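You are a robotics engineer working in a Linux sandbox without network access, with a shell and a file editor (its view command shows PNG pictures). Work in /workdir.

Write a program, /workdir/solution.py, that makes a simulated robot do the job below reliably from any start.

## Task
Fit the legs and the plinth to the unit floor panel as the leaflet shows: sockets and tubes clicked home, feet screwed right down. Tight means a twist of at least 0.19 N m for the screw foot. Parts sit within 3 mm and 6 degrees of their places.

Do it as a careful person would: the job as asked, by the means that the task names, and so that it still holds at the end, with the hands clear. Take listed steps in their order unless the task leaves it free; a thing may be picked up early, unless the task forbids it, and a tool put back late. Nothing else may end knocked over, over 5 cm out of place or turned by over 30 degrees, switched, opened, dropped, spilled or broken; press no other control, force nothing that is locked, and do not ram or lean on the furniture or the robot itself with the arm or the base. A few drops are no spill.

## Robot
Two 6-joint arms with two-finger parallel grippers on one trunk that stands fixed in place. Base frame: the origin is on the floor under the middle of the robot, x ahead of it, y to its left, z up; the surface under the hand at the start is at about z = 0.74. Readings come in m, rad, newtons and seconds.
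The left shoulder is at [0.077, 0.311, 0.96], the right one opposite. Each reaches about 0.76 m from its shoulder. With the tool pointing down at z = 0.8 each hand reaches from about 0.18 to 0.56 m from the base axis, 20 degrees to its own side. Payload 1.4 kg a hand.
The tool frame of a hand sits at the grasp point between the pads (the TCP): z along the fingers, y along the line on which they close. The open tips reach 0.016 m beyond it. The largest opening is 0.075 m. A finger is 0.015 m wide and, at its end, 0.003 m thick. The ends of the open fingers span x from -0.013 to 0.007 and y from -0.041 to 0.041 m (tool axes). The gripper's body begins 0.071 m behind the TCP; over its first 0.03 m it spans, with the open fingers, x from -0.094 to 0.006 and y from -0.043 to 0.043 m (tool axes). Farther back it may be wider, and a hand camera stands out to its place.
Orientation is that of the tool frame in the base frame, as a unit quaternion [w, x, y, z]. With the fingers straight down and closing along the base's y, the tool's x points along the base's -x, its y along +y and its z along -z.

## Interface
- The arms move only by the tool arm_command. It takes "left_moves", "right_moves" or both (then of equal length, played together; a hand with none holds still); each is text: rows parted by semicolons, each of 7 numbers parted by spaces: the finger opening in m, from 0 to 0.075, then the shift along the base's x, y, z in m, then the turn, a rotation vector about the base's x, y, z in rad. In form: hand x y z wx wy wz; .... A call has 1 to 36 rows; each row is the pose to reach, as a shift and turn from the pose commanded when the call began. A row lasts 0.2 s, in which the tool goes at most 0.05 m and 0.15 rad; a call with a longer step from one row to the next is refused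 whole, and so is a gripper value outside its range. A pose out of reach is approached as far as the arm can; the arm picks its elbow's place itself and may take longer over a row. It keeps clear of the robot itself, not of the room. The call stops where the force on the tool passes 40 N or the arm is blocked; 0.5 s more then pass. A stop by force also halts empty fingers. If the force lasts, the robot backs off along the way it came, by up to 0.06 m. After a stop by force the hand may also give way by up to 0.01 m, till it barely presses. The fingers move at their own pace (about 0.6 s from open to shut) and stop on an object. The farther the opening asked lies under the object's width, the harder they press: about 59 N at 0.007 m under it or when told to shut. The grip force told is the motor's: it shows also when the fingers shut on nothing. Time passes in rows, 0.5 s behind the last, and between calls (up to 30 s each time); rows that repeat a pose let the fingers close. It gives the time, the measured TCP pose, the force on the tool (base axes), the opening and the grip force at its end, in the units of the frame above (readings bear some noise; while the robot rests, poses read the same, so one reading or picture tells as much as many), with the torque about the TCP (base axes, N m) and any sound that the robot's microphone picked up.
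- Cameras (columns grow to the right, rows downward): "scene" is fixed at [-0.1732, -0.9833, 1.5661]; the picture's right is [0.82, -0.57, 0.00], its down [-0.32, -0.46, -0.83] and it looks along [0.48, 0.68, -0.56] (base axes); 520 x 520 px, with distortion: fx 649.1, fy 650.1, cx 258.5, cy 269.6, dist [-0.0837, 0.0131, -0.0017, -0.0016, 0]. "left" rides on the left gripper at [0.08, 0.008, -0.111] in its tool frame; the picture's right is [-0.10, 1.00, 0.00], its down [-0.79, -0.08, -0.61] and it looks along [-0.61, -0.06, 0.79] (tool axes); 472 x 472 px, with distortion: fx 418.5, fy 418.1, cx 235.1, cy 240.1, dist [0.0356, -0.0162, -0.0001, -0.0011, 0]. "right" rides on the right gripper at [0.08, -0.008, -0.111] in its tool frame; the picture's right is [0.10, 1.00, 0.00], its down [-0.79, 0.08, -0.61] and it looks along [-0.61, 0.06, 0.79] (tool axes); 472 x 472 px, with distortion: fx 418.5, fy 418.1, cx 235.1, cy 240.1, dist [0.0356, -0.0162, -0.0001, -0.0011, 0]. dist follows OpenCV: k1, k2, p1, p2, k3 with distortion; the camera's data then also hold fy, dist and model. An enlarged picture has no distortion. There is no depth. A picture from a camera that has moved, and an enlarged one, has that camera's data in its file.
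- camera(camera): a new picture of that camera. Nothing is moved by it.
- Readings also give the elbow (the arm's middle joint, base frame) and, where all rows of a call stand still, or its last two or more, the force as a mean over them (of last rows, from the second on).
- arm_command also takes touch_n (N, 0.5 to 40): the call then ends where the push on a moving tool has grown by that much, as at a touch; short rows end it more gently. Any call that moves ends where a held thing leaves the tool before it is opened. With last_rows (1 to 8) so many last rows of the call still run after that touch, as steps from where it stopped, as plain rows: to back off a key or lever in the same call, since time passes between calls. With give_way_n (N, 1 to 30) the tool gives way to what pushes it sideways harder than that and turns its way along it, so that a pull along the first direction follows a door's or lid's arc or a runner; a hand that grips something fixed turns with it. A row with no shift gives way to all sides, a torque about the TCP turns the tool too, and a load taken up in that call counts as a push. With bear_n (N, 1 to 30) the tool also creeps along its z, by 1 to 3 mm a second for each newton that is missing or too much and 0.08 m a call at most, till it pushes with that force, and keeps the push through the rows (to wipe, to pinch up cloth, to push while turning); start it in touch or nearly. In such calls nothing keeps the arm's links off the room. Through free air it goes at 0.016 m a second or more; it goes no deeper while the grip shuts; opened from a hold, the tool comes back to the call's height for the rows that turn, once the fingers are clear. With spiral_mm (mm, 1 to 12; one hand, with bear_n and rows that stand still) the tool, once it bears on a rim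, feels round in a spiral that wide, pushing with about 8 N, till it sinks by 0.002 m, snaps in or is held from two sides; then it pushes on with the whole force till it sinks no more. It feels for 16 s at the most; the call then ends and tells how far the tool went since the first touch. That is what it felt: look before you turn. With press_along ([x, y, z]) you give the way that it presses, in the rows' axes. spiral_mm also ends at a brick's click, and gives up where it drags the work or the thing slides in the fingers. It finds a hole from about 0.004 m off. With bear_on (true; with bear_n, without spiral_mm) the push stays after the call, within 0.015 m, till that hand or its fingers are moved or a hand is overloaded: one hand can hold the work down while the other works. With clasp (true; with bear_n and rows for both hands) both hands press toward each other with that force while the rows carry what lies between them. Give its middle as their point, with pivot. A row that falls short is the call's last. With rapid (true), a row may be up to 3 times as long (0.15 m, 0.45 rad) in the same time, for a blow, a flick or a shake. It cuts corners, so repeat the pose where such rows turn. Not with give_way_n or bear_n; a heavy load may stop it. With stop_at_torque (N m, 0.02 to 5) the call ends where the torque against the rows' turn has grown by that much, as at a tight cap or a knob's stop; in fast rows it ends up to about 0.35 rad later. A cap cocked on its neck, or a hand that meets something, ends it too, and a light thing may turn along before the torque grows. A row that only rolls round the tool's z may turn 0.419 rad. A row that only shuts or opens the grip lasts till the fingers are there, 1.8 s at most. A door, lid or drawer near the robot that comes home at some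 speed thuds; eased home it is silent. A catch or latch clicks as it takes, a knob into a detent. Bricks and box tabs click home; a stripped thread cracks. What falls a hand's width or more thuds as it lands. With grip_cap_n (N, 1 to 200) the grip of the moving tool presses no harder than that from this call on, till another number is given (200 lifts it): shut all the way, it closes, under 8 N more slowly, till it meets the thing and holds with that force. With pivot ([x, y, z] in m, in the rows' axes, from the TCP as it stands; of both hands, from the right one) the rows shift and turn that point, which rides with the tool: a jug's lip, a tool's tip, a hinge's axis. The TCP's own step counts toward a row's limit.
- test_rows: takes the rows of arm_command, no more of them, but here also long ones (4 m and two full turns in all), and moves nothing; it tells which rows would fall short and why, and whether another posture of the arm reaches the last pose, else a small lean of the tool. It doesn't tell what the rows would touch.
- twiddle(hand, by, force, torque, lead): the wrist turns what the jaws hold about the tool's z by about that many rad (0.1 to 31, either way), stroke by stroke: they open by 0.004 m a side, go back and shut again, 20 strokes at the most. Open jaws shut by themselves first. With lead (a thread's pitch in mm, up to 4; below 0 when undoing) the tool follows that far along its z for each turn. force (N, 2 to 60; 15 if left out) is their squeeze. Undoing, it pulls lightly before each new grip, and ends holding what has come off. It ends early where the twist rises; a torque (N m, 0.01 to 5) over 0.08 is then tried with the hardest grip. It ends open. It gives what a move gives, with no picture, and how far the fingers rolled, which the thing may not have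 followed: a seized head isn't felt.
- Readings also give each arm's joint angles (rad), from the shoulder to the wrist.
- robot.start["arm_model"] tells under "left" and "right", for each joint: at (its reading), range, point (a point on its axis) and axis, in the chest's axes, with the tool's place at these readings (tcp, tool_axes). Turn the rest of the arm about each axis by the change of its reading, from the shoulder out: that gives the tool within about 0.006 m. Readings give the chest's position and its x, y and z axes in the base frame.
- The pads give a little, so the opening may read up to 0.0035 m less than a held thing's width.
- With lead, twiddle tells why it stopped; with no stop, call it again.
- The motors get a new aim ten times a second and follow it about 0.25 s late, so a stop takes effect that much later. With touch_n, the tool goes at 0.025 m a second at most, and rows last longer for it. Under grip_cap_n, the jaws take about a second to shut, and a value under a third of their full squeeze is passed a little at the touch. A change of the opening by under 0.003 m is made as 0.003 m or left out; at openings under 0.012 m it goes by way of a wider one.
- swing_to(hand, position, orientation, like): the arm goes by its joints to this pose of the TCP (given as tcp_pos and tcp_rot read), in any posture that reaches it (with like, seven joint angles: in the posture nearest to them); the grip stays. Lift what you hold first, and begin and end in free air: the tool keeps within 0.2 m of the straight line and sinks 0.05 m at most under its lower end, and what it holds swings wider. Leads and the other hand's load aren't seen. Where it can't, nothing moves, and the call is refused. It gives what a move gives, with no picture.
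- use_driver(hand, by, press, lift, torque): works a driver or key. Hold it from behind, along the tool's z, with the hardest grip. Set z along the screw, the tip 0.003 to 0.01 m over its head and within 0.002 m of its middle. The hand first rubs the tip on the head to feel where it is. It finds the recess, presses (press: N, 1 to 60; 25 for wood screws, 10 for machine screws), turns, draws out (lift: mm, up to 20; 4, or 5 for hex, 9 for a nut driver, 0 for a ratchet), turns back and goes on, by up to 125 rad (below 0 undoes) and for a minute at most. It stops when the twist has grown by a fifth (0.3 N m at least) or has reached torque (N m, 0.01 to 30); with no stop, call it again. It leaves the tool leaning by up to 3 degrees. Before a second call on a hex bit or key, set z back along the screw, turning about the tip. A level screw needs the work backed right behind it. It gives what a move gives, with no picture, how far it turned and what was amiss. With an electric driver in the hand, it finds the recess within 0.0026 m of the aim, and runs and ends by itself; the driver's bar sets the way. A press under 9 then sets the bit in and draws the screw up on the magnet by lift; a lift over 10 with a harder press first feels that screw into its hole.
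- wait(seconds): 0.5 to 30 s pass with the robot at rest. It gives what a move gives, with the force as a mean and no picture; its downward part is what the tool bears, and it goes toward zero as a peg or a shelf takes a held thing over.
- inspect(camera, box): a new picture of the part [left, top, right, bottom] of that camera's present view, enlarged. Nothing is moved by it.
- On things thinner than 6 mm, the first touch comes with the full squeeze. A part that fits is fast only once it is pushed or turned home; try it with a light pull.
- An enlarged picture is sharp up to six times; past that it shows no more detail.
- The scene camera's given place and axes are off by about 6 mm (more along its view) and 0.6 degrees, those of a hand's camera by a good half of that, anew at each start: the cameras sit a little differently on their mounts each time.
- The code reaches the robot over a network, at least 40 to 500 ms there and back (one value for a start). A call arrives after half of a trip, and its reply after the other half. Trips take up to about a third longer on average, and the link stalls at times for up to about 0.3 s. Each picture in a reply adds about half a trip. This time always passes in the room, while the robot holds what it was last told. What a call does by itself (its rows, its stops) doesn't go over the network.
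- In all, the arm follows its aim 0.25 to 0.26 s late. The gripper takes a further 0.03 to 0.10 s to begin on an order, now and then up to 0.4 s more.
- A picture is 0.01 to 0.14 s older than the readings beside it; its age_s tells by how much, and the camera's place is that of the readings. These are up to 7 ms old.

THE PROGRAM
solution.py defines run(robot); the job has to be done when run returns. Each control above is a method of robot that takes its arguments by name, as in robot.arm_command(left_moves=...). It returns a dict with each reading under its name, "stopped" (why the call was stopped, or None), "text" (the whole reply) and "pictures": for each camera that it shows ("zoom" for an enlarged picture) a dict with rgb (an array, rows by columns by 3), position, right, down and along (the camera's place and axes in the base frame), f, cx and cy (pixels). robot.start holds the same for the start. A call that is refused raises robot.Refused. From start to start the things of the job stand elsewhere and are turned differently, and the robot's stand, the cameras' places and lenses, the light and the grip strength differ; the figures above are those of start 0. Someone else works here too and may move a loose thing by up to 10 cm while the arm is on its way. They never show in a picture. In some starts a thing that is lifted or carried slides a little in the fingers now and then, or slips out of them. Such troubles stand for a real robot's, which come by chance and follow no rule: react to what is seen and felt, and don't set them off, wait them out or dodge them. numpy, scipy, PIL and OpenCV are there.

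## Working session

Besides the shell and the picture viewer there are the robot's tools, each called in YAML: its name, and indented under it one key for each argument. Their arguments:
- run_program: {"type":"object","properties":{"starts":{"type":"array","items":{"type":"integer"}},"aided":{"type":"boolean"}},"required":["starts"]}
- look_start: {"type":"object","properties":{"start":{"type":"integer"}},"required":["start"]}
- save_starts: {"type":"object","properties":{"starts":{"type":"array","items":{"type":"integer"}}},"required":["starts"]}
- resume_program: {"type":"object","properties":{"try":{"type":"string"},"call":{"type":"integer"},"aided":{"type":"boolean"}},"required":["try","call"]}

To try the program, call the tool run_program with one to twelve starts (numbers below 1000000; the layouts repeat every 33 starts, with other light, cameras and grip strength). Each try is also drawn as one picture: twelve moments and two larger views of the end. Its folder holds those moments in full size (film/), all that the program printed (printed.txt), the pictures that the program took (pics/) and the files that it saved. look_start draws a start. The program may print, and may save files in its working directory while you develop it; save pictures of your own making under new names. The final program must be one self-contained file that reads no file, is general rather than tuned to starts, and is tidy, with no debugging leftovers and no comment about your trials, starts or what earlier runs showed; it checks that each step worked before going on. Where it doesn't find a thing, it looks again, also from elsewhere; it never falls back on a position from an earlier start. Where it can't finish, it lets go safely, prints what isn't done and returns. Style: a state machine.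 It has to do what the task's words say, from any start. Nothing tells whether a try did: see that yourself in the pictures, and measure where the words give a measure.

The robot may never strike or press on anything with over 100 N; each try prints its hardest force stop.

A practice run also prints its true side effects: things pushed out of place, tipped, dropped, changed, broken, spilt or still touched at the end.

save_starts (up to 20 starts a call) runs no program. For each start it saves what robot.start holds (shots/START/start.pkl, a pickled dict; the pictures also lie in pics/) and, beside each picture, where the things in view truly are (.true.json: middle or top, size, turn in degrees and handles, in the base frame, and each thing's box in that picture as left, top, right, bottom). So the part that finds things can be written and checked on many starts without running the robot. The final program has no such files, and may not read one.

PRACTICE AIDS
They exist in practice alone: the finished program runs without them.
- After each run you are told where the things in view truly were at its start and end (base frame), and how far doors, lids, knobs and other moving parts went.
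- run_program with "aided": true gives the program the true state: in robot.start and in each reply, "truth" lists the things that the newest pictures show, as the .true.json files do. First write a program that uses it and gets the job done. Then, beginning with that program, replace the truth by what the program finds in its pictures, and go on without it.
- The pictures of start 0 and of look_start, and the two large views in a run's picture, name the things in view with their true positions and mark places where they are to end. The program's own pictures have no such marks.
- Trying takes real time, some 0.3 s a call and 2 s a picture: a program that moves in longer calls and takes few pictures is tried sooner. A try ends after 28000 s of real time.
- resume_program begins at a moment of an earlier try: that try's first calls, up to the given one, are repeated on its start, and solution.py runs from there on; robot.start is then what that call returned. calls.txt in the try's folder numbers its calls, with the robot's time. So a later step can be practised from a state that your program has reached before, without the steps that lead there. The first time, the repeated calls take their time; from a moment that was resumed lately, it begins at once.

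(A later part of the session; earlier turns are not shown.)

```bash
cd /workdir && ls src dev && wc -l src/* && cat src/80_plinth*
```

```text
dev:
aim.py
base.py
bite.py
brk.py
build.sh
cal0.py
cal1.py
cal2.py
cal3.py
cal_0.pkl
cal_17.pkl
cal_6.pkl
chk.py
chk2.py
cl.py
e1.py
e2.py
e3.py
e4.py
e5.py
e6.py
ed.py
feas.py
ff.py
ff2.py
fin.py
fr1.py
harness.py
j1.py
j2.py
j3.py
jl.py
kin.py
kin0.py
layouts.py
lg.py
lib.py
mont.py
p.py
pics.py
pk.py
pk2.py
pl.sh
q.py
r1.py
r2.py
r3.py
r4.py
r5.py
reach.py
rp.py
s.sh
see.py
shape.py
st.py
sv.py
t1.py
t2.py
t3.py
t4.py
t5.py
tone.py
tone2.py
tr.sh
x1.py
x10.py
x2.py
x20.py
x21.py
x22.py
x3.py
x30.py
x4.py
x40.py
x41.py
x42.py
x43.py
x5.py
x52.py
x53.py
x6.py
x60.py
x7.py
x8.py
x9.py

src:
00_head.py
10_geometry.py
20_arm.py
30_things.py
40_vision.py
45_finding.py
50_planner.py
55_grips.py
60_rig.py
65_calibration.py
70_handling.py
72_fitting.py
75_screwing.py
80_plinth.py
90_job.py
    21 src/00_head.py
    93 src/10_geometry.py
   201 src/20_arm.py
    87 src/30_things.py
   290 src/40_vision.py
   198 src/45_finding.py
   141 src/50_planner.py
   205 src/55_grips.py
   201 src/60_rig.py
    90 src/65_calibration.py
   175 src/70_handling.py
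   189 src/72_fitting.py
    92 src/75_screwing.py
   568 src/80_plinth.py
   240 src/90_job.py
  2791 total
# ---------------------------------------------------------------- hanging the plinth

PINS = np.array([(-0.105, -0.0095, 0.0263), (0.105, -0.0095, 0.0263)])
PIN_DEPTH = 0.0137
PLINTH_WEIGHT = 3.5
PINCH, ASKEW, TOO_ASKEW = 12, 38 * DEG, 48 * DEG
CLIP_LEEWAY = 36 * DEG
PLINTH_SKIN = np.column_stack(grid(np.linspace(-0.15, 0.15, 31), (0, 0.016), (0.003, 0.03, 0.06, 0.12)))
STAND_FRONT = np.column_stack(grid((-0.07, 0, 0.07), [-0.028], [0.005]))
EYE = np.array([(0, 0.037, 0.016)])
LEG = Kind("leg", "black", SOCKET.pieces[1:] + [Drum(16, 40, 116), Drum(27.2, 115.3, 128.8, foot=(0.2, 0.2), crown=(7, 1.6))])


def sight_plinth(rig, view, start, pivot, held=False):
    """The Fit of the plinth from among starts around a pose. One that is held is also sought where it may have slid to."""
    shifts = np.column_stack(grid((0, -0.01, 0.01), (0, -0.004, 0.004, -0.008, 0.008), (0, -0.005, 0.005)))
    others = [leg for leg in rig.fitted() if norm(leg.middle - origin(view.pose)) < norm(pivot - origin(view.pose)) + 0.2]
    fits = [Fit([view], PLINTH, start @ shift(*by), [0.004] * 3 + [0.015] * 3, (8, 5, 3, 2), others, pivot) for by in shifts]
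    fit = max(fits, key=lambda fit: fit.matched - (norm(between(start, fit.pose)[:3]) / 0.004) ** 2)
    if held and fit.share < 0.55:
        slid = max((Fit([view], PLINTH, twisted(start @ shift(x, 0, z), np.r_[[0] * 5, turn], pivot), [0.006] * 3 + [0.04] * 3,
                        (20, 12, 8, 5, 3, 2), others, pivot)
                    for x, z, turn in zip(*grid((-0.01, 0, 0.01), np.arange(-0.048, 0.001, 0.012), (-0.08, 0, 0.08)))),
                   key=lambda fit: fit.matched)
        say("  slid?", (between(start, slid.pose) * 1e3).round(0), slid.matched, round(slid.share, 2), "near", fit.matched, round(fit.share, 2))  # dev
        fit = slid if slid.share > 0.55 and slid.matched > fit.matched + 20 else fit
    say("  board", view.arm.name, (between(start, fit.pose) * 1e3).round(0), fit.matched, round(fit.share, 2))  # dev
    keep("board" + view.arm.name[0], view, [Thing(PLINTH, fit.pose)])  # dev
    return fit


def sight_leg(rig, views, hole):
    """The Fit of the leg at that hole."""
    base, clip = rig.seat(SOCKET, hole), rig.fitted(CLIP, hole)[0]
    others = [part for part in rig.fitted() if part.seat[1] != hole and part.seat[1] > 1] + [clip]
    leg = best_fit(views, LEG, base, [0.003, 0.003, 0.002, 0.008, 0.008, 0], others, place(clip.pose, EYE)[0])
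    say("  leg", hole, (between(base, leg.pose) * 1e3).round(1), leg.matched, round(leg.share, 2))  # dev
    keep(f"leg{hole}", views[0], [Thing(LEG, leg.pose)])  # dev
    return leg


def peer_at_clip(rig, hole, facing=np.zeros(3)):
    """A close picture of the clip at that hole."""
    around = np.column_stack(grid((-0.012, 0.012), (0.03, 0.042), (0.005, 0.02, 0.035)))
    points = place(rig.seat(CLIP, hole), np.vstack([around, [(0, 0, 0.115), (0, -0.035, -0.02)]]))
    return rig.peer(points, (0.2, 0.3), facing)


def turn_of(rig, clip):
    return heading(inverse(rig.seat(*clip.seat)) @ clip.pose)


def eye_offsets(rig):
    """How far each clip's eye is off its place, along the panel's axes."""
    return np.array([place(spin("z", turn_of(rig, rig.fitted(CLIP, hole)[0])), EYE)[0] for hole in (0, 1)]) - EYE


def worst_turn(rig):
    """The turn of the clip that is farther off its place."""
    return max((turn_of(rig, clip) for clip in rig.fitted(CLIP)), key=abs)


def sight_clip(rig, clip):
    """Takes the clip's turn on its tube from a close look. What is unclear or unexpected is looked at from other sides too."""
    hole, facing, votes = clip.seat[1], np.zeros(3), np.zeros(60)
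    others = rig.fitted(TUBE) + rig.fitted(FOOT) + [Thing(BRACKETS, plinth.pose) for plinth in rig.loose(PLINTH)]
    for convincing in (60, 42, 30):
        view = peer_at_clip(rig, hole, facing)
        facing = axis_of(spin("z", 140 * DEG) @ view.pose, "z") * (1, 1, 0)
        views = [view, rig.look(view.arm, clip.middle, 0.11)]
        leg = sight_leg(rig, views, hole)
        if leg.share < 0.35:
            continue
        ring = leg.pose @ inverse(rig.seat(SOCKET, hole)) @ clip.pose
        fits = [Fit(views[1:], CLIP, ring @ spin("z", turn * DEG), [0.0005] * 3 + [0, 0, 0.05], (10, 6, 3, 2), others,
                    origin(ring)) for turn in range(0, 360, 6)]
        matched = np.array([fit.matched + 4 * (fit is fits[0]) for fit in fits])
        votes += matched - np.median(matched)
        turn = heading(inverse(ring) @ fits[np.argmax(votes)].pose)
        say("  clip", hole, round((turn_of(rig, clip) + turn) / DEG, 1), votes.max(), votes[0], np.median(matched))  # dev
        keep(f"clip{hole}", views[1], [Thing(CLIP, fits[np.argmax(votes)].pose)])  # dev
        if votes.max() > (12 if abs(turn) < 12 * DEG else convincing):
            clip.pose = clip.pose @ spin("z", turn)
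            verdict(rig, view.arm, clip)  # dev
            return
    if not votes.any():
        raise Setback("the legs are not where they were")


def blocks_clips(rig, plinth):
    """Whether the plinth stands where the eyes go as the clips are turned to their places."""
    eyes = [place(rig.seat(*clip.seat) @ spin("z", np.linspace(0, turn_of(rig, clip), 12)), EYE)[:, 0] for clip in rig.fitted(CLIP)]
    return room_around(np.vstack(eyes), 0.008, [Thing(BRACKETS, plinth.pose)]) < 0.004


def parking(rig):
    """A pose beside the plinth's seat, at which its pins are clear of the clips' way back."""
    return rig.seat(PLINTH, 0) @ shift(np.copysign(0.027, worst_turn(rig)))


def turn_clip(rig, clip):
    """Reaches down past the foot and turns the clip toward its place, as far as one grip allows. Returns the arm used."""
    rises, hole, turn = (LIFT, 0.06, 0.1), clip.seat[1], turn_of(rig, clip)
    for (tilt, opening), most in itertools.product(((59, 0.068), (56, 0.064), (54, 0.06)), np.array([70, 50, 35, 22, 12]) * DEG):
        grips = spin("z", np.arange(0, 360, 3) * DEG) @ across(0.017, [tilt], 0.042)[0] @ shift(z=-0.002)
        by = np.clip(-turn, -most, most)
        poses = clip.pose @ spin("z", np.linspace(0, by, 6))
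        checks = list(itertools.product(poses[[0, -1]], rises)) + [(pose, 0.0) for pose in poses[1:-1]]
        costs = np.array([sum(effort(arm, pose @ grips, rise, rig.obstacles(clip) + [Thing(CLIP, pose)], opening, spare=0.6)
                              for pose, rise in checks) for arm in rig.arms])
        if np.isfinite(costs).any():
            break
    else:
        raise Setback("the clip cannot be reached")
    hand, best = np.unravel_index(np.argmin(costs), costs.shape)
    arm, grip = rig.arms[hand], grips[best]
    say("  TURN CLIP", hole, arm.name, round(by / DEG), "of", round(turn / DEG), opening, tilt, round(costs.min()))  # dev
    arm.opening = opening
    rig.travel(arm, arm.solve(way_out(clip.pose @ grip, rises[-1])[1])[0])
    leg, top = sight_leg(rig, [rig.look(arm)], hole), shift(z=0.12)
    if leg.share > 0.35:
        rig.place_panel(moved(rig.panel.pose, origin(leg.pose @ top) - origin(rig.seat(SOCKET, hole) @ top)))
    reach_for(rig, arm, clip.pose @ grip)
    rig.set_jaws({arm: 0.0}, GENTLE)
    say("  shut", round(arm.width, 4), (between(clip.pose @ grip, arm.tool) * 1e3).round(1), arm.force)  # dev
    if abs(arm.width - 0.0415) < 0.004:
        clip.pose = clip.pose @ spin("z", swivel(rig, arm, clip, grip, 0.0, by, 4 * DEG)[0])
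    let_go(rig, arm, opening, rises[-1])
    return arm


def look_at_plinth(rig, plinth):
    """Takes the plinth's pose from a wide view."""
    points = place(plinth.pose, np.column_stack(grid(np.linspace(-0.16, 0.16, 7), (-0.02,), (0.01, 0.06, 0.13))))
    relocate(rig, rig.peer(points, (0.3, 0.42), axis_of(plinth.pose, "y")), plinth)


def pin_miss(rig, view, hole, plinth):
    """How far the pin at that hole is off its place, along the panel's axes, if the plinth stands on the panel; or None."""
    views = [view, rig.look(view.arm, place(rig.seat(PLINTH, 0), PINS * (1.1, 3, 2.4))[hole], 0.15)]
    leg = sight_leg(rig, views, hole)
    seat = leg.pose @ shift(*-HOLES[hole]) @ PLINTH_SEAT
    start = seat @ shift(*place(inverse(rig.seat(PLINTH, 0)), origin(plinth.pose)[None])[0] * (1, 1, 0))
    board = best_fit(views, PLINTH, start, [0.002, 0.002, 0, 0.006, 0.006, 0.006], rig.fitted(), place(start, PINS)[hole])
    miss = (place(inverse(seat) @ board.pose, PINS) - PINS)[hole]
    say("  pin", hole, view.arm.name, (miss * 1e3).round(1), (between(seat, board.pose)[3:] / DEG).round(1), board.matched, round(board.share, 2))  # dev
    keep(f"pin{hole}", views[1], [Thing(PLINTH, board.pose), Thing(LEG, leg.pose)])  # dev
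    verdict(rig, view.arm, Thing(PLINTH, rig.seat(PLINTH, 0)))  # dev
    return miss if leg.share > 0.28 and board.share > 0.45 else None


def sight_pin(rig, hole, plinth):
    """A close picture of the leg at that hole with the plinth's end behind it, and the pin's miss in it.

    What is unclear, or shows the pin beside its eye, is looked at from other places too.
    """
    points = np.array([(0.15, -0.003, z) for z in (0.01, 0.05, 0.09, 0.12)] + [(0.13, -0.003, 0.003), (0.12, -0.003, 0.12),
                      (0.105, -0.0465, 0.135), (0.105, -0.08, 0.005), (0.135, -0.0465, 0.005)]) * (2 * hole - 1, 1, 1)
    for aside in (0.0, 1.0, -0.5):
        facing = rig.panel.pose[:3, :3] @ (aside * (1 - 2 * hole), 1, 0)
        view = rig.peer(place(rig.seat(PLINTH, 0), points), (0.22, 0.34), facing)
        miss = pin_miss(rig, view, hole, plinth)
        if miss is not None and abs(miss[1]) < 0.0045:
            return view, miss
    raise Setback("the plinth is not at its seat", plinth.middle)


def pinch(skew, shallower=0.0):
    """For fingers askew on an end of the plinth: how far they reach past its corner, how much of its length lies
    between them, and their width."""
    overlap = 0.021 - 0.007 * skew - shallower
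    bite = (overlap + 0.016 * np.sin(skew)) / np.cos(skew)
    return overlap, bite, 0.016 * np.cos(skew) + bite * np.sin(skew)


def skew_of(grip):
    return np.arcsin(min(abs(grip[0, 1]), 0.9))


def grips_at_end(side):
    """Grips on one end of the plinth, by styles and skews, with their widths and drawbacks. Askew, a hand reaches farther."""
    heights, tilts = (column[:, None] for column in grid([0.07, 0.08, 0.09, 0.105, 0.118], np.arange(40, 90, 4) * DEG))
    skews = np.arange(0, 61, 5) * DEG + 0 * tilts
    overlap, bite, widths = pinch(skews)
    poses = (shift(side * (0.15 - bite / 2), 0.008, heights) @ spin("z", np.pi / 2 + side * (np.pi / 2 - skews))
             @ shift(overlap / 2) @ pointing(0, tilts) @ shift(0.011, 0, -0.0165))
    return poses, widths, 2.5 * skews ** 2 + 18 * np.maximum(heights - 0.09, 0)


def grips_on_top(places=(0,), drawback=2):
    places, turns, tilts = (column[:, None] for column in grid(places, [0, np.pi], np.arange(-20, 61, 5) * DEG))
    poses = shift(places, 0.008, 0.104) @ pointing(turns, tilts) @ shift(*-PAD)
    return poses, np.full(tilts.shape, 0.016), drawback + tilts ** 2 / 2


def blindness(arm, grips):
    """The share of the nearest pin and leg that lies outside the picture of a hand with these grips."""
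    points = np.array([(0.105, -0.0095, z) for z in (0.015, 0.03, 0.05)] + [(0.105, y, 0.05) for y in (-0.03, -0.05, -0.07)])
    seen = place(inverse(grips @ arm.mount), points * (-arm.side, 1, 1))
    return np.mean(np.any(np.abs(seen[..., :2]) > 0.54 * seen[..., 2:], -1), -1)


def easiest_hold(arm, family, start, way, end, things):
    """The cost of the easiest grip of a family, that grip at each pose of the way, and its width at the start.

    Where one skew does not suit both the start and the end, the hand swivels on the plinth as it goes.
    """
    poses, spans, drawbacks = family
    taking, leaving = (drawbacks + effort(arm, pose @ poses, 0.0, things + [Thing(PLINTH, pose)], spans + 0.014, 0, 0.6)
                       for pose in (start, end))
    leaving = leaving + 8 * np.maximum(-0.65 - arm.solve(way[-1] @ poses)[0][..., 2], 0) ** 2
    swivels = np.abs(np.subtract.outer(*[np.arange(poses.shape[1])] * 2))
    costs = taking[:, :, None] + (leaving + 2 * blindness(arm, poses) * swivels.any())[:, None] + 0.3 * swivels + (swivels > 0)
    for best in np.argsort(costs, None)[:min(np.isfinite(costs).sum(), 200)]:
        style, first, last = np.unravel_index(best, costs.shape)
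        grips = blend(poses[style, first], poses[style, last], np.linspace(0, 1, len(way)))
        joints, room = arm.solve(way @ grips)
        if room.min() > 0.02 and clearance(arm, joints, things, spans[style, first]).min() > 0.002:
            return costs.flat[best], grips, spans[style, first]
    return np.inf, None, None


def plinth_room(poses, things):
    """How far the plinth keeps from the things at each pose."""
    return room_around(place(poses, np.vstack([PLINTH_SKIN, BRACKETS.corners[::4]])), 0, things)


def plinth_way(start, end, things, heights):
    """Poses that lead from over one pose of the plinth to over another, at the lowest height that the things allow."""
    for height in heights:
        first, last = (moved(pose, (height - pose[2, 3]) * UP) for pose in (start, end))
        way = np.concatenate([first[None], glide(first, last, 0.02)])
        if plinth_room(way, [thing for thing in things if thing.kind is FOOT]).min() > 0.003:
            break
    return way


class Carry:
    """The easiest way for one of the teams of hands to bring the plinth from one pose to another, and the doing of it.

    Teams that are named slide it; otherwise it is lifted. grips: each hand's pose on the plinth.
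    trim: by how much the hands are told to go beyond, so that they get there.
    """

    def __init__(self, rig, start, end, final=False, teams=None):
        self.rig, self.goal, self.final, self.lifted, self.trim = rig, end, final, not teams, np.zeros(6)
< truncated lines 367-427 >
...r((-1, 1), [0.03] * 3 + [0.1] * 3))
            self.go(pose)

    def grasp(self, plinth, squeeze):
        rig, self.plinth, tools = self.rig, plinth, {}
        for arm in rig.arms:
            rig.park(arm)
        for arm, (_, grips, width) in self.holds.items():
            arm.opening, tool = min(width + 0.022, OPEN), plinth.pose @ grips[0]
            rig.travel(arm, arm.solve(way_out(tool, 0)[1])[0], alone=False)
            view = rig.look(arm)
            fit = sight_plinth(rig, view, plinth.pose, origin(tool))
            if fit.share < 0.4:
                raise Setback("the plinth is not where it was", plinth.middle)
            tools[arm] = moved(tool, origin(fit.pose @ grips[0]) - origin(tool))
        for arm, tool in tools.items():
            rig.slide(arm, way_out(tool, 0)[1], tool, step=0.008)
            arm.push = np.zeros(6)
            rig.settle(arm, tool, 0.002)
        rig.set_jaws({arm: width * (skew_of(grips[0]) > ASKEW) for arm, (_, grips, width) in self.holds.items()}, squeeze)
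        say("  shut", [(round(arm.width, 4), round(float(self.holds[arm][2]), 4), (between(tools[arm], arm.tool) * 1e3).round(0)) for arm in tools])  # dev
        self.know(plinth.pose)
        if any(not max(0.012, self.holds[arm][2] - 0.012) < arm.width < self.holds[arm][2] + 0.01 for arm in tools):
            self.let_go()
            raise Setback("the plinth was missed", plinth.middle)
        self.go(plinth.pose, bearing=0)
        say("  clasped", [(round(arm.width, 4), (between(tools[arm], arm.tool) * 1e3).round(0)) for arm in tools])  # dev
        for arm in tools:
            arm.load, arm.held_width = Thing(PLINTH, inverse(self.grips[arm])), 0.016

    def take(self, plinth):
        start = plinth.pose
        self.grasp(plinth, PINCH if len(self.holds) > 1 else FIRM)
        self.go(start)
        verdict(self.rig, self.rig.arms[0], Thing(PLINTH, self.pose))  # dev
        self.go(moved(start, 0.015 * UP), self.way[0], step=0.006)
        self.follow(0.008)

    def follow(self, step):
        """Takes the plinth along the way, and looks at it where it may have shifted in the fingers."""
        for k, pose in enumerate(self.way[1:]):
            self.go(pose, step=step, grips={arm: grips[k + 1] @ inverse(grips[k]) @ self.grips[arm]
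                                            for arm, (_, grips, _) in self.holds.items()})
            say("  carried", [round(arm.width, 4) for arm in self.grips], (between(pose, self.pose) * 1e3).round(0))  # dev
            if len(self.grips) > 1 and (not self.lifted or abs(self.pose[2, 3] - pose[2, 3]) > 0.007 or k == len(self.way) - 2):
                self.look()

    def slide(self, plinth):
        """Draws the plinth along, bearing it without lifting it, and leaves it upright wherever it has got to."""
        start = plinth.pose
        self.grasp(plinth, PINCH)
        try:
            self.go(self.way[0])
            self.follow(0.003)
            self.go(self.way[-1], step=0.003)
        finally:
            rest = shift(*origin(self.pose)[:2], start[2, 3]) @ spin("z", heading(self.pose))
            self.go(moved(rest, -0.003 * UP), step=0.004, bearing=0)
            plinth.pose = rest
            self.let_go()

    def let_go(self):
        for arm in self.grips:
            arm.load, arm.push = None, np.zeros(6)
        self.rig.move({arm: arm.joints for arm in self.grips})
        self.rig.set_jaws({arm: min(max(arm.width, 0.016) + 0.016, OPEN) for arm in self.grips})
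        for arm in self.grips:
            arm.push = None
            self.rig.slide(arm, way_out(arm.tool, 0)[1], step=0.008)

    def look(self):
        """Takes from a picture of each pin how the hands have the plinth. Returns the holes, views and Fits that showed it."""
        rig, start, seen = self.rig, self.pose, []
        for hole in (0, 1):
            try:
                view = rig.look(rig.arms[1 - hole]) if len(self.grips) > 1 else peer_at_clip(rig, hole)
            except Setback:
                continue
            board = sight_plinth(rig, view, start, place(start, PINS)[hole], held=True)
            if board.share > 0.4:
                seen.append((hole, view, board))
        if seen:
            self.know(blend(seen[0][2].pose, seen[-1][2].pose, [0.5])[0])
        return seen

    def lower(self, rest):
        """Stands the plinth at a pose, by a way that keeps its pins over the clips, and lets go."""
        height = max(self.pose[2, 3], rest[2, 3] + PIN_DEPTH + HOVER)
        self.go(moved(self.pose, (height - self.pose[2, 3]) * UP), step=0.006)
        self.settle(moved(rest, (height - rest[2, 3]) * UP), 0.003)
        self.settle(moved(rest, 0.008 * UP), 0.002)
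        self.go(moved(rest, -0.003 * UP), step=0.004, bearing=0)
        self.plinth.pose = moved(rest, (origin(self.pose) - origin(rest)) * (1, 1, 0))
        self.let_go()

    def sight(self):
        """Looks at both pins and legs. Returns the mouths of the eyes, as the hands' readings have them."""
        rig, seen = self.rig, self.look()
        if not seen:
            raise Setback("the plinth has shifted in the fingers", self.plinth.middle)
        eyes = np.array([place(rig.fitted(CLIP, hole)[0].pose, EYE)[0] for hole in (0, 1)])
        slopes = self.goal[:3, :3] @ np.eye(5)[[(0, 1, 2), (0, 3, 4)],]
        normal, pull = np.diag(np.array([0.002] + [0.005] * 4) ** -2), np.zeros(5)
        for hole, view, board in seen:
            leg, ray = sight_leg(rig, [view], hole), unit(eyes[hole] - origin(view.pose))
            if leg.share > 0.35:
                miss = (place(leg.pose @ inverse(rig.seat(SOCKET, hole)), eyes) - eyes
                        - place(board.pose, PINS) + place(self.pose, PINS))[hole]
                weight = slopes[hole].T @ inverse(board.doubt + leg.doubt + np.eye(3) * 0.0004 ** 2 + np.outer(ray, ray) * 0.005 ** 2)
                normal, pull = normal + weight @ slopes[hole], pull + weight @ miss
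        say("  eyes", (np.linalg.solve(normal, pull) * 1e3).round(1), (np.sqrt(np.diag(inverse(normal))) * 1e3).round(1), "pins off", (((place(self.pose, PINS) - eyes - slopes @ np.linalg.solve(normal, pull)) @ self.goal[:3, :3]) * 1e3).round(1).tolist())  # dev
        verdict(rig, seen[0][1].arm, Thing(PLINTH, rig.seat(PLINTH, 0)))  # dev
        return eyes + slopes @ np.linalg.solve(normal, pull)

    def over(self, points, offsets):
        """The upright pose that has the pins at the points, each off by so much along the panel's axes."""
        first, second = points + np.array(offsets) @ self.goal[:3, :3].T
        along = unit(second - first)
        return (shift(*(first + second) / 2) @ spin("z", np.arctan2(along[1], along[0])) @ spin("y", -np.arcsin(along[2]))
                @ shift(*-PINS.mean(0)))

    def misses(self, eyes):
        """How far the pins' tips are off the mouths of the eyes, along the panel's axes."""
        return (place(self.pose, PINS) - eyes) @ self.goal[:3, :3]

    def swing(self, eyes, offsets, holes):
        """Turns the clips at these holes so that their eyes follow pins with these offsets, which are thereby used up."""
        before = eye_offsets(self.rig)
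        for hole in holes:
            sine = np.clip((before[hole, 0] + offsets[hole, 0]) / EYE[0, 1], -0.8, 0.8)
            self.rig.fitted(CLIP, hole)[0].pose = self.rig.seat(CLIP, hole) @ spin("z", -np.arcsin(sine))
            offsets[hole, 0] = 0.0
        eyes += (eye_offsets(self.rig) - before) @ self.goal[:3, :3].T

    def draw(self, pose):
        """Takes the plinth to the pose with a pin in its eye. It goes by steps, rising in each, so that no clip is weighed down."""
        start = self.pose
        count = int(abs((origin(pose) - origin(start)) @ self.goal[:3, 0]) / 0.005)
        if count:
            stops = [moved(pose, share * (origin(start) - origin(pose)) * (1, 1, 0)) for share in np.linspace(1, 0, count + 1)]
            self.go(*[moved(stop, rise * UP) for pair in zip(stops, stops[1:]) for stop, rise in zip(pair, (-0.002, 0.002))], step=0.002)

    def hang(self):
        """Dabs each pin on its eye until it sinks in. Returns the mouths of the eyes.

        The eye that is farther off its place comes first, and is then drawn along by its pin. The plinth draws near by
        steps, since its face would turn a clip that it brushed.
        """
        self.settle(moved(self.goal @ shift(y=0.012), (PIN_DEPTH + HOVER + 0.005) * UP), 0.003)
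        eyes, offsets = self.sight(), np.zeros((2, 3))
        sunk, searches = np.zeros(2, bool), [Search(0.0018, 0.002) for _ in PINS]
        for attempt in range(10):
            lead = int(np.argmax(np.abs(eye_offsets(self.rig)[:, 0]) - sunk))
            apart = ((eyes[1] - eyes[0]) @ self.goal[:3, 0] - norm(PINS[1] - PINS[0])) * (2 * lead - 1)
            both = abs(apart) < 0.003 and not sunk.any()
            offsets[lead, :2] = searches[lead].best() - (both * apart / 2, 0)
            offsets[1 - lead, 0] = offsets[lead, 0] + apart
            if not sunk.any():
                offsets[1 - lead, 1] = 0.0 if both else 0.004
            offsets[:, 2] = np.where(sunk, -0.008, 0.007)
            self.swing(eyes, offsets, np.flatnonzero(sunk))
            if sunk.any():
                self.draw(self.over(eyes, offsets + np.outer(~sunk, (0, 0.003, 0.002))))
            elif attempt % 2 == 0:
                self.settle(self.over(eyes, offsets + (0, 0.006, 0)), 0.003)
                eyes = self.sight()
            self.settle(self.over(eyes, offsets + np.outer(~sunk, (0, 0.003, 0))), 0.002)
            self.settle(self.over(eyes, offsets))
            offsets[:, 2] = np.where(sunk | both | (np.arange(2) == lead), -0.011, 0.003)
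            self.go(self.over(eyes, offsets), step=0.004, bearing=PLINTH_WEIGHT * (1 - len(self.grips) / 4))
            misses = self.misses(eyes)
            sunk = (misses[:, 2] < -0.0055) & (offsets[:, 2] < 0) & (sunk | (norm(misses[:, :2]) < 0.008))
            say("  peck", lead, (offsets[lead, :2] * 1e3).round(1), (misses * 1e3).round(1).tolist(), sunk, round(apart * 1e3, 1))  # dev
            if sunk.all():
                return eyes
            if not sunk[lead]:
                searches[lead].misses.append(misses[lead, :2])
            offsets = np.c_[misses[:, :2], np.where(sunk, -0.008, 0.007)]
            self.go(self.over(eyes, offsets), step=0.005)
        self.go(self.over(eyes, [(0, 0.003, HOVER)] * 2), step=0.005)
        raise Setback("the plinth's pins did not go in")

    def rock(self, pose):
        """Rocks the plinth on the panel, so that no pin stays jammed and no clip cocked."""
        for angle in (0.0, -0.05, 0.025, 0.0):
            self.go(pose @ spin("x", angle), step=0.004, bearing=0)

    def stand(self, eyes):
        """Centres the plinth by its pins, stands it on the panel and, if both pins are right in, lets go."""
        offsets = self.misses(eyes)
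        offsets[:, 0] -= np.mean((0.8 * offsets + eye_offsets(self.rig))[:, 0])
        offsets[:, 2] = -0.011
        self.swing(eyes, offsets, (0, 1))
        truly(self, "dabbed")  # dev
        self.draw(self.over(eyes, offsets))
        self.go(self.over(eyes, offsets), step=0.002)
        offsets[:, 2] = -PIN_DEPTH - 0.002
        self.rock(self.over(eyes, offsets))
        say("  stood", (self.misses(eyes) * 1e3).round(1).tolist())  # dev
        if self.misses(eyes)[:, 2].max() > -0.0105 and self.misses(self.sight())[:, 2].mean() > -0.0105:
            self.go(self.over(eyes, offsets * (1, 1, 0) + HOVER * UP), step=0.005)
            raise Setback("the plinth's pins have jammed")
        self.plinth.pose = self.goal
        self.let_go()
        truly(self, "free")  # dev


def poses_nearer(rig, pose):
    """Poses to which the plinth may be slid, such that its stand stays about in place and clear of the panel."""
    asides, turns = (column[:, None] for column in grid(np.arange(-30, 31, 15) * DEG, np.arange(-8, 9, 4) * DEG))
    lengths = np.array([0.042, 0.034, 0.026, 0.015, 0.0])
    poses = pose @ shift(lengths * np.sin(asides), -lengths * np.cos(asides)) @ spin("z", turns)
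    clear = room_around(place(poses, STAND_FRONT), 0, [rig.panel]) > -0.003
    return poses[np.arange(len(poses)), np.argmax(clear, 1)][clear.any(1)]


def plan_carry(rig, plinth, slid_from):
    """The first Carry toward the plinth's seat: straight there, to a rest between the legs for a new grip, or, where
    the hands would sit too askew to lift it, along the table to a little nearer than it first stood.

    While a clip is to be turned, the Carry leads out of its way.
    """
    final = abs(worst_turn(rig)) < CLIP_LEEWAY
    seat = rig.seat(PLINTH, 0) if final else parking(rig)
    direct, firsts = Carry(rig, plinth.pose, seat, final), []
    if direct.cost == np.inf:
        x, y, turns = grid((-0.03, 0.03), (-0.05, 0, 0.05), np.arange(-120, -59, 15) * DEG)
        rests = rig.panel.pose @ shift(x, y) @ spin("z", turns)
        firsts = [Carry(rig, plinth.pose, rest) for rest in rests[plinth_room(moved(rests, 0.005 * UP), rig.fitted()) > 0.007]]
    elif len(slid_from) < 3 and direct.skew > TOO_ASKEW:
        both = dict(zip(rig.arms, (grips_at_end(1), grips_at_end(-1))))
        firsts = [Carry(rig, plinth.pose, goal, teams=[both]) for goal in poses_nearer(rig, (slid_from + [plinth.pose])[0])]
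    ways = [(first.cost * (1 if first.lifted else 0.25), first, Carry(rig, first.goal, seat, final))
            for first in firsts if first.cost < np.inf]
    _, first, last = min(ways + [(0, direct, direct)], key=lambda way: way[0] + way[2].cost + 20 * max(way[2].skew - ASKEW, 0))
    if last.cost == np.inf:
        raise Setback("the plinth cannot be brought to its seat")
    return first


def set_straight(rig, plinth):
    """Slides the hung plinth lengthwise with one hand, while the other watches an end."""
    families = (grips_on_top((-0.05, 0, 0.05), 0), grips_at_end(1), grips_at_end(-1))
    carry = Carry(rig, plinth.pose, plinth.pose, teams=[{arm: grips} for arm in rig.arms for grips in families])
    if carry.cost == np.inf:
        raise Setback("the plinth cannot be reached")
    holder, = carry.holds
    say("  STRAIGHT", describe(carry))  # dev
    carry.grasp(plinth, PINCH)
    try:
        hole = int(np.argmax(norm(place(plinth.pose, PINS) - (origin(holder.tool) + holder.base) / 2)))
        (view, miss), target = sight_pin(rig, hole, plinth), carry.pose
        for _ in range(10):
            if miss is None or abs(miss[0]) < 0.0008 or abs(miss[1]) > 0.005:
                break
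            plinth.pose = rig.seat(PLINTH, 0) @ shift(*miss)
            target = target @ shift(-np.clip(0.7 * miss[0], -0.003, 0.003))
            carry.go(target, step=0.001, bearing=0, shove=-np.sign(miss[0]))
            miss = pin_miss(rig, rig.look(view.arm), hole, plinth)
    finally:
        carry.let_go()
    truly(carry, "nudged")  # dev
```

```bash
cd /workdir && sed -n 236,312p src/80_plinth.py; cat dev/x53.py
```

```text
class Carry:
    """The easiest way for one of the teams of hands to bring the plinth from one pose to another, and the doing of it.

    Teams that are named slide it; otherwise it is lifted. grips: each hand's pose on the plinth.
    trim: by how much the hands are told to go beyond, so that they get there.
    """

    def __init__(self, rig, start, end, final=False, teams=None):
        self.rig, self.goal, self.final, self.lifted, self.trim = rig, end, final, not teams, np.zeros(6)
        things = [thing for thing in rig.things if thing.kind is not PLINTH]
        heights = [start[2, 3] + 0.003] if teams else [TABLE + 0.068, TABLE + 0.17]
        self.way = plinth_way(start, end @ shift(y=0.012 * final), things, heights)
        right, left = rig.arms
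        options = [{arm: easiest_hold(arm, family, start, self.way, end, things) for arm, family in team.items()} for team in
                   teams or ({right: grips_at_end(1), left: grips_at_end(-1)}, {right: grips_on_top()}, {left: grips_on_top()})]
        costs = [sum(hold[0] for hold in option.values()) for option in options]
        self.cost, self.holds = min(costs), options[np.argmin(costs)]
        self.plinth, self.grips = None, {}

    @property
    def skew(self):
        """How askew the hands together sit as they take the plinth."""
        return norm(np.array([skew_of(grips[0]) for _, grips, _ in self.holds.values()])) if self.cost < np.inf else 0.0

    @property
    def pose(self):
        """Where the hands have the plinth."""
        marks = 0.03 * np.vstack([np.eye(3), -np.eye(3)])
        own, now = (place(np.array(tools), marks).reshape(-1, 3)
                    for tools in (list(self.grips.values()), [arm.tool for arm in self.grips]))
        pose = shift(*now.mean(0))
        pose[:3, :3] = Rotation.align_vectors(now - now.mean(0), own - own.mean(0))[0].as_matrix()
        return pose @ shift(*-own.mean(0))

    def know(self, pose):
        """Takes the grips from the plinth's pose. Between two hands it pivots in the fingers, which the hands need not follow."""
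        self.plinth.pose, followed = pose, np.r_[1, 1, 1, 1, [len(self.holds) == 1] * 2]
        for arm in self.holds:
            grip = inverse(pose) @ arm.tool
            before = self.grips.get(arm, grip)
            self.grips[arm] = twisted(before, between(before, grip) * followed, origin(before))

    def go(self, *poses, step=0.012, bearing=PLINTH_WEIGHT, shove=0.0, grips=None):
        """Takes the plinth straight from pose to pose, bearing so much of its weight, shoving it lengthwise and
        swivelling to other grips.

        So that it is not squeezed out, hands that sit askew press toward each other and shut only so far.
        """
        path = np.vstack([glide(start, end, step) for start, end in zip((self.pose,) + poses, poses)])
        path = np.array([twisted(pose, self.trim, origin(pose)) for pose in path])
        skews = {arm: max(skew_of(grip), skew_of(inverse(self.pose) @ arm.tool)) for arm, grip in (grips or self.grips).items()}
        before, self.grips = self.grips, grips or self.grips
        clasp = np.interp(max(skews.values()), (20 * DEG, 32 * DEG, ASKEW), (0, 2.2, 5)) * (len(self.grips) > 1)
        for arm, grip in self.grips.items():
            if arm.load:
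                arm.opening = pinch(skews[arm], 0.007)[2] * (skews[arm] > ASKEW)
            lengthwise = (shove - clasp * np.sign(grip[0, 3])) * axis_of(path[-1], "x")
            arm.push = np.r_[bearing / len(self.grips) * UP + lengthwise, 0, 0, 0]
        shares = np.linspace(0, 1, len(path) + 1)[1:]
        self.rig.move({arm: arm.solve(path @ blend(before[arm], grip, shares))[0] for arm, grip in self.grips.items()})
        self.plinth.pose = self.pose

    def settle(self, pose, within=0.0012):
        """Takes the plinth to the pose and nudges it until it is there."""
        self.go(pose, step=0.006)
        for _ in range(3):
            say("  settle", (between(pose, self.pose) * 1e3).round(1), [round(arm.width, 4) for arm in self.grips])  # dev
            if norm(place(pose, PINS) - place(self.pose, PINS)).max() < within:
                break
            self.trim = np.clip(self.trim + 0.7 * between(self.pose, pose), *np.outer((-1, 1), [0.03] * 3 + [0.1] * 3))
            self.go(pose)

    def grasp(self, plinth, squeeze):
        rig, self.plinth, tools = self.rig, plinth, {}
        for arm in rig.arms:
# plinth carry only, with virtual legs
START = int(os.path.basename(os.getcwd()).split('start')[1]) if 'start' in os.getcwd() else -1
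def body(robot):
    pass
    job = Job(robot); rig = job.rig
    while job.state != 'choose': job.advance()
    pass
    for kind, hole in STEPS[:-1]:
        t = Thing(kind, rig.seat(kind, hole)); t.seat, t.home = (kind, hole), True; rig.things.append(t)
    job.step = STEPS[-1]
    while job.state not in ('hang_plinth', 'done', 'survey'):
        if job.state == 'choose':
            look_at_plinth(rig, rig.loose(PLINTH)[0]); job.state = 'take_plinth'
            dump((job, robot.n), f'ck_{robot.n:04d}_choose.pkl')
        job.advance()
    say('RESULT', job.state)
    if job.state == 'hang_plinth':
        job.carry.settle(moved(job.carry.goal @ shift(y=0.012), (PIN_DEPTH + HOVER + 0.005) * UP), 0.003)
        job.carry.look(); verdict(rig, rig.arms[0], Thing(PLINTH, job.carry.pose))
        job.carry.settle(moved(job.carry.goal @ shift(y=0.006), (PIN_DEPTH + 0.007) * UP), 0.003); job.carry.look(); job.carry.settle(moved(job.carry.goal, (PIN_DEPTH + 0.007) * UP)); verdict(rig, rig.arms[0], Thing(PLINTH, job.carry.pose))
        say('GRIPS', [(round(a.width, 4), origin(g).round(3), round(skew_of(g) / DEG)) for a, g in job.carry.grips.items()])
PARAMS = [(0.007, 0.003), (0.004, 0.003)]
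def run(robot): dev_run(robot, body)
```

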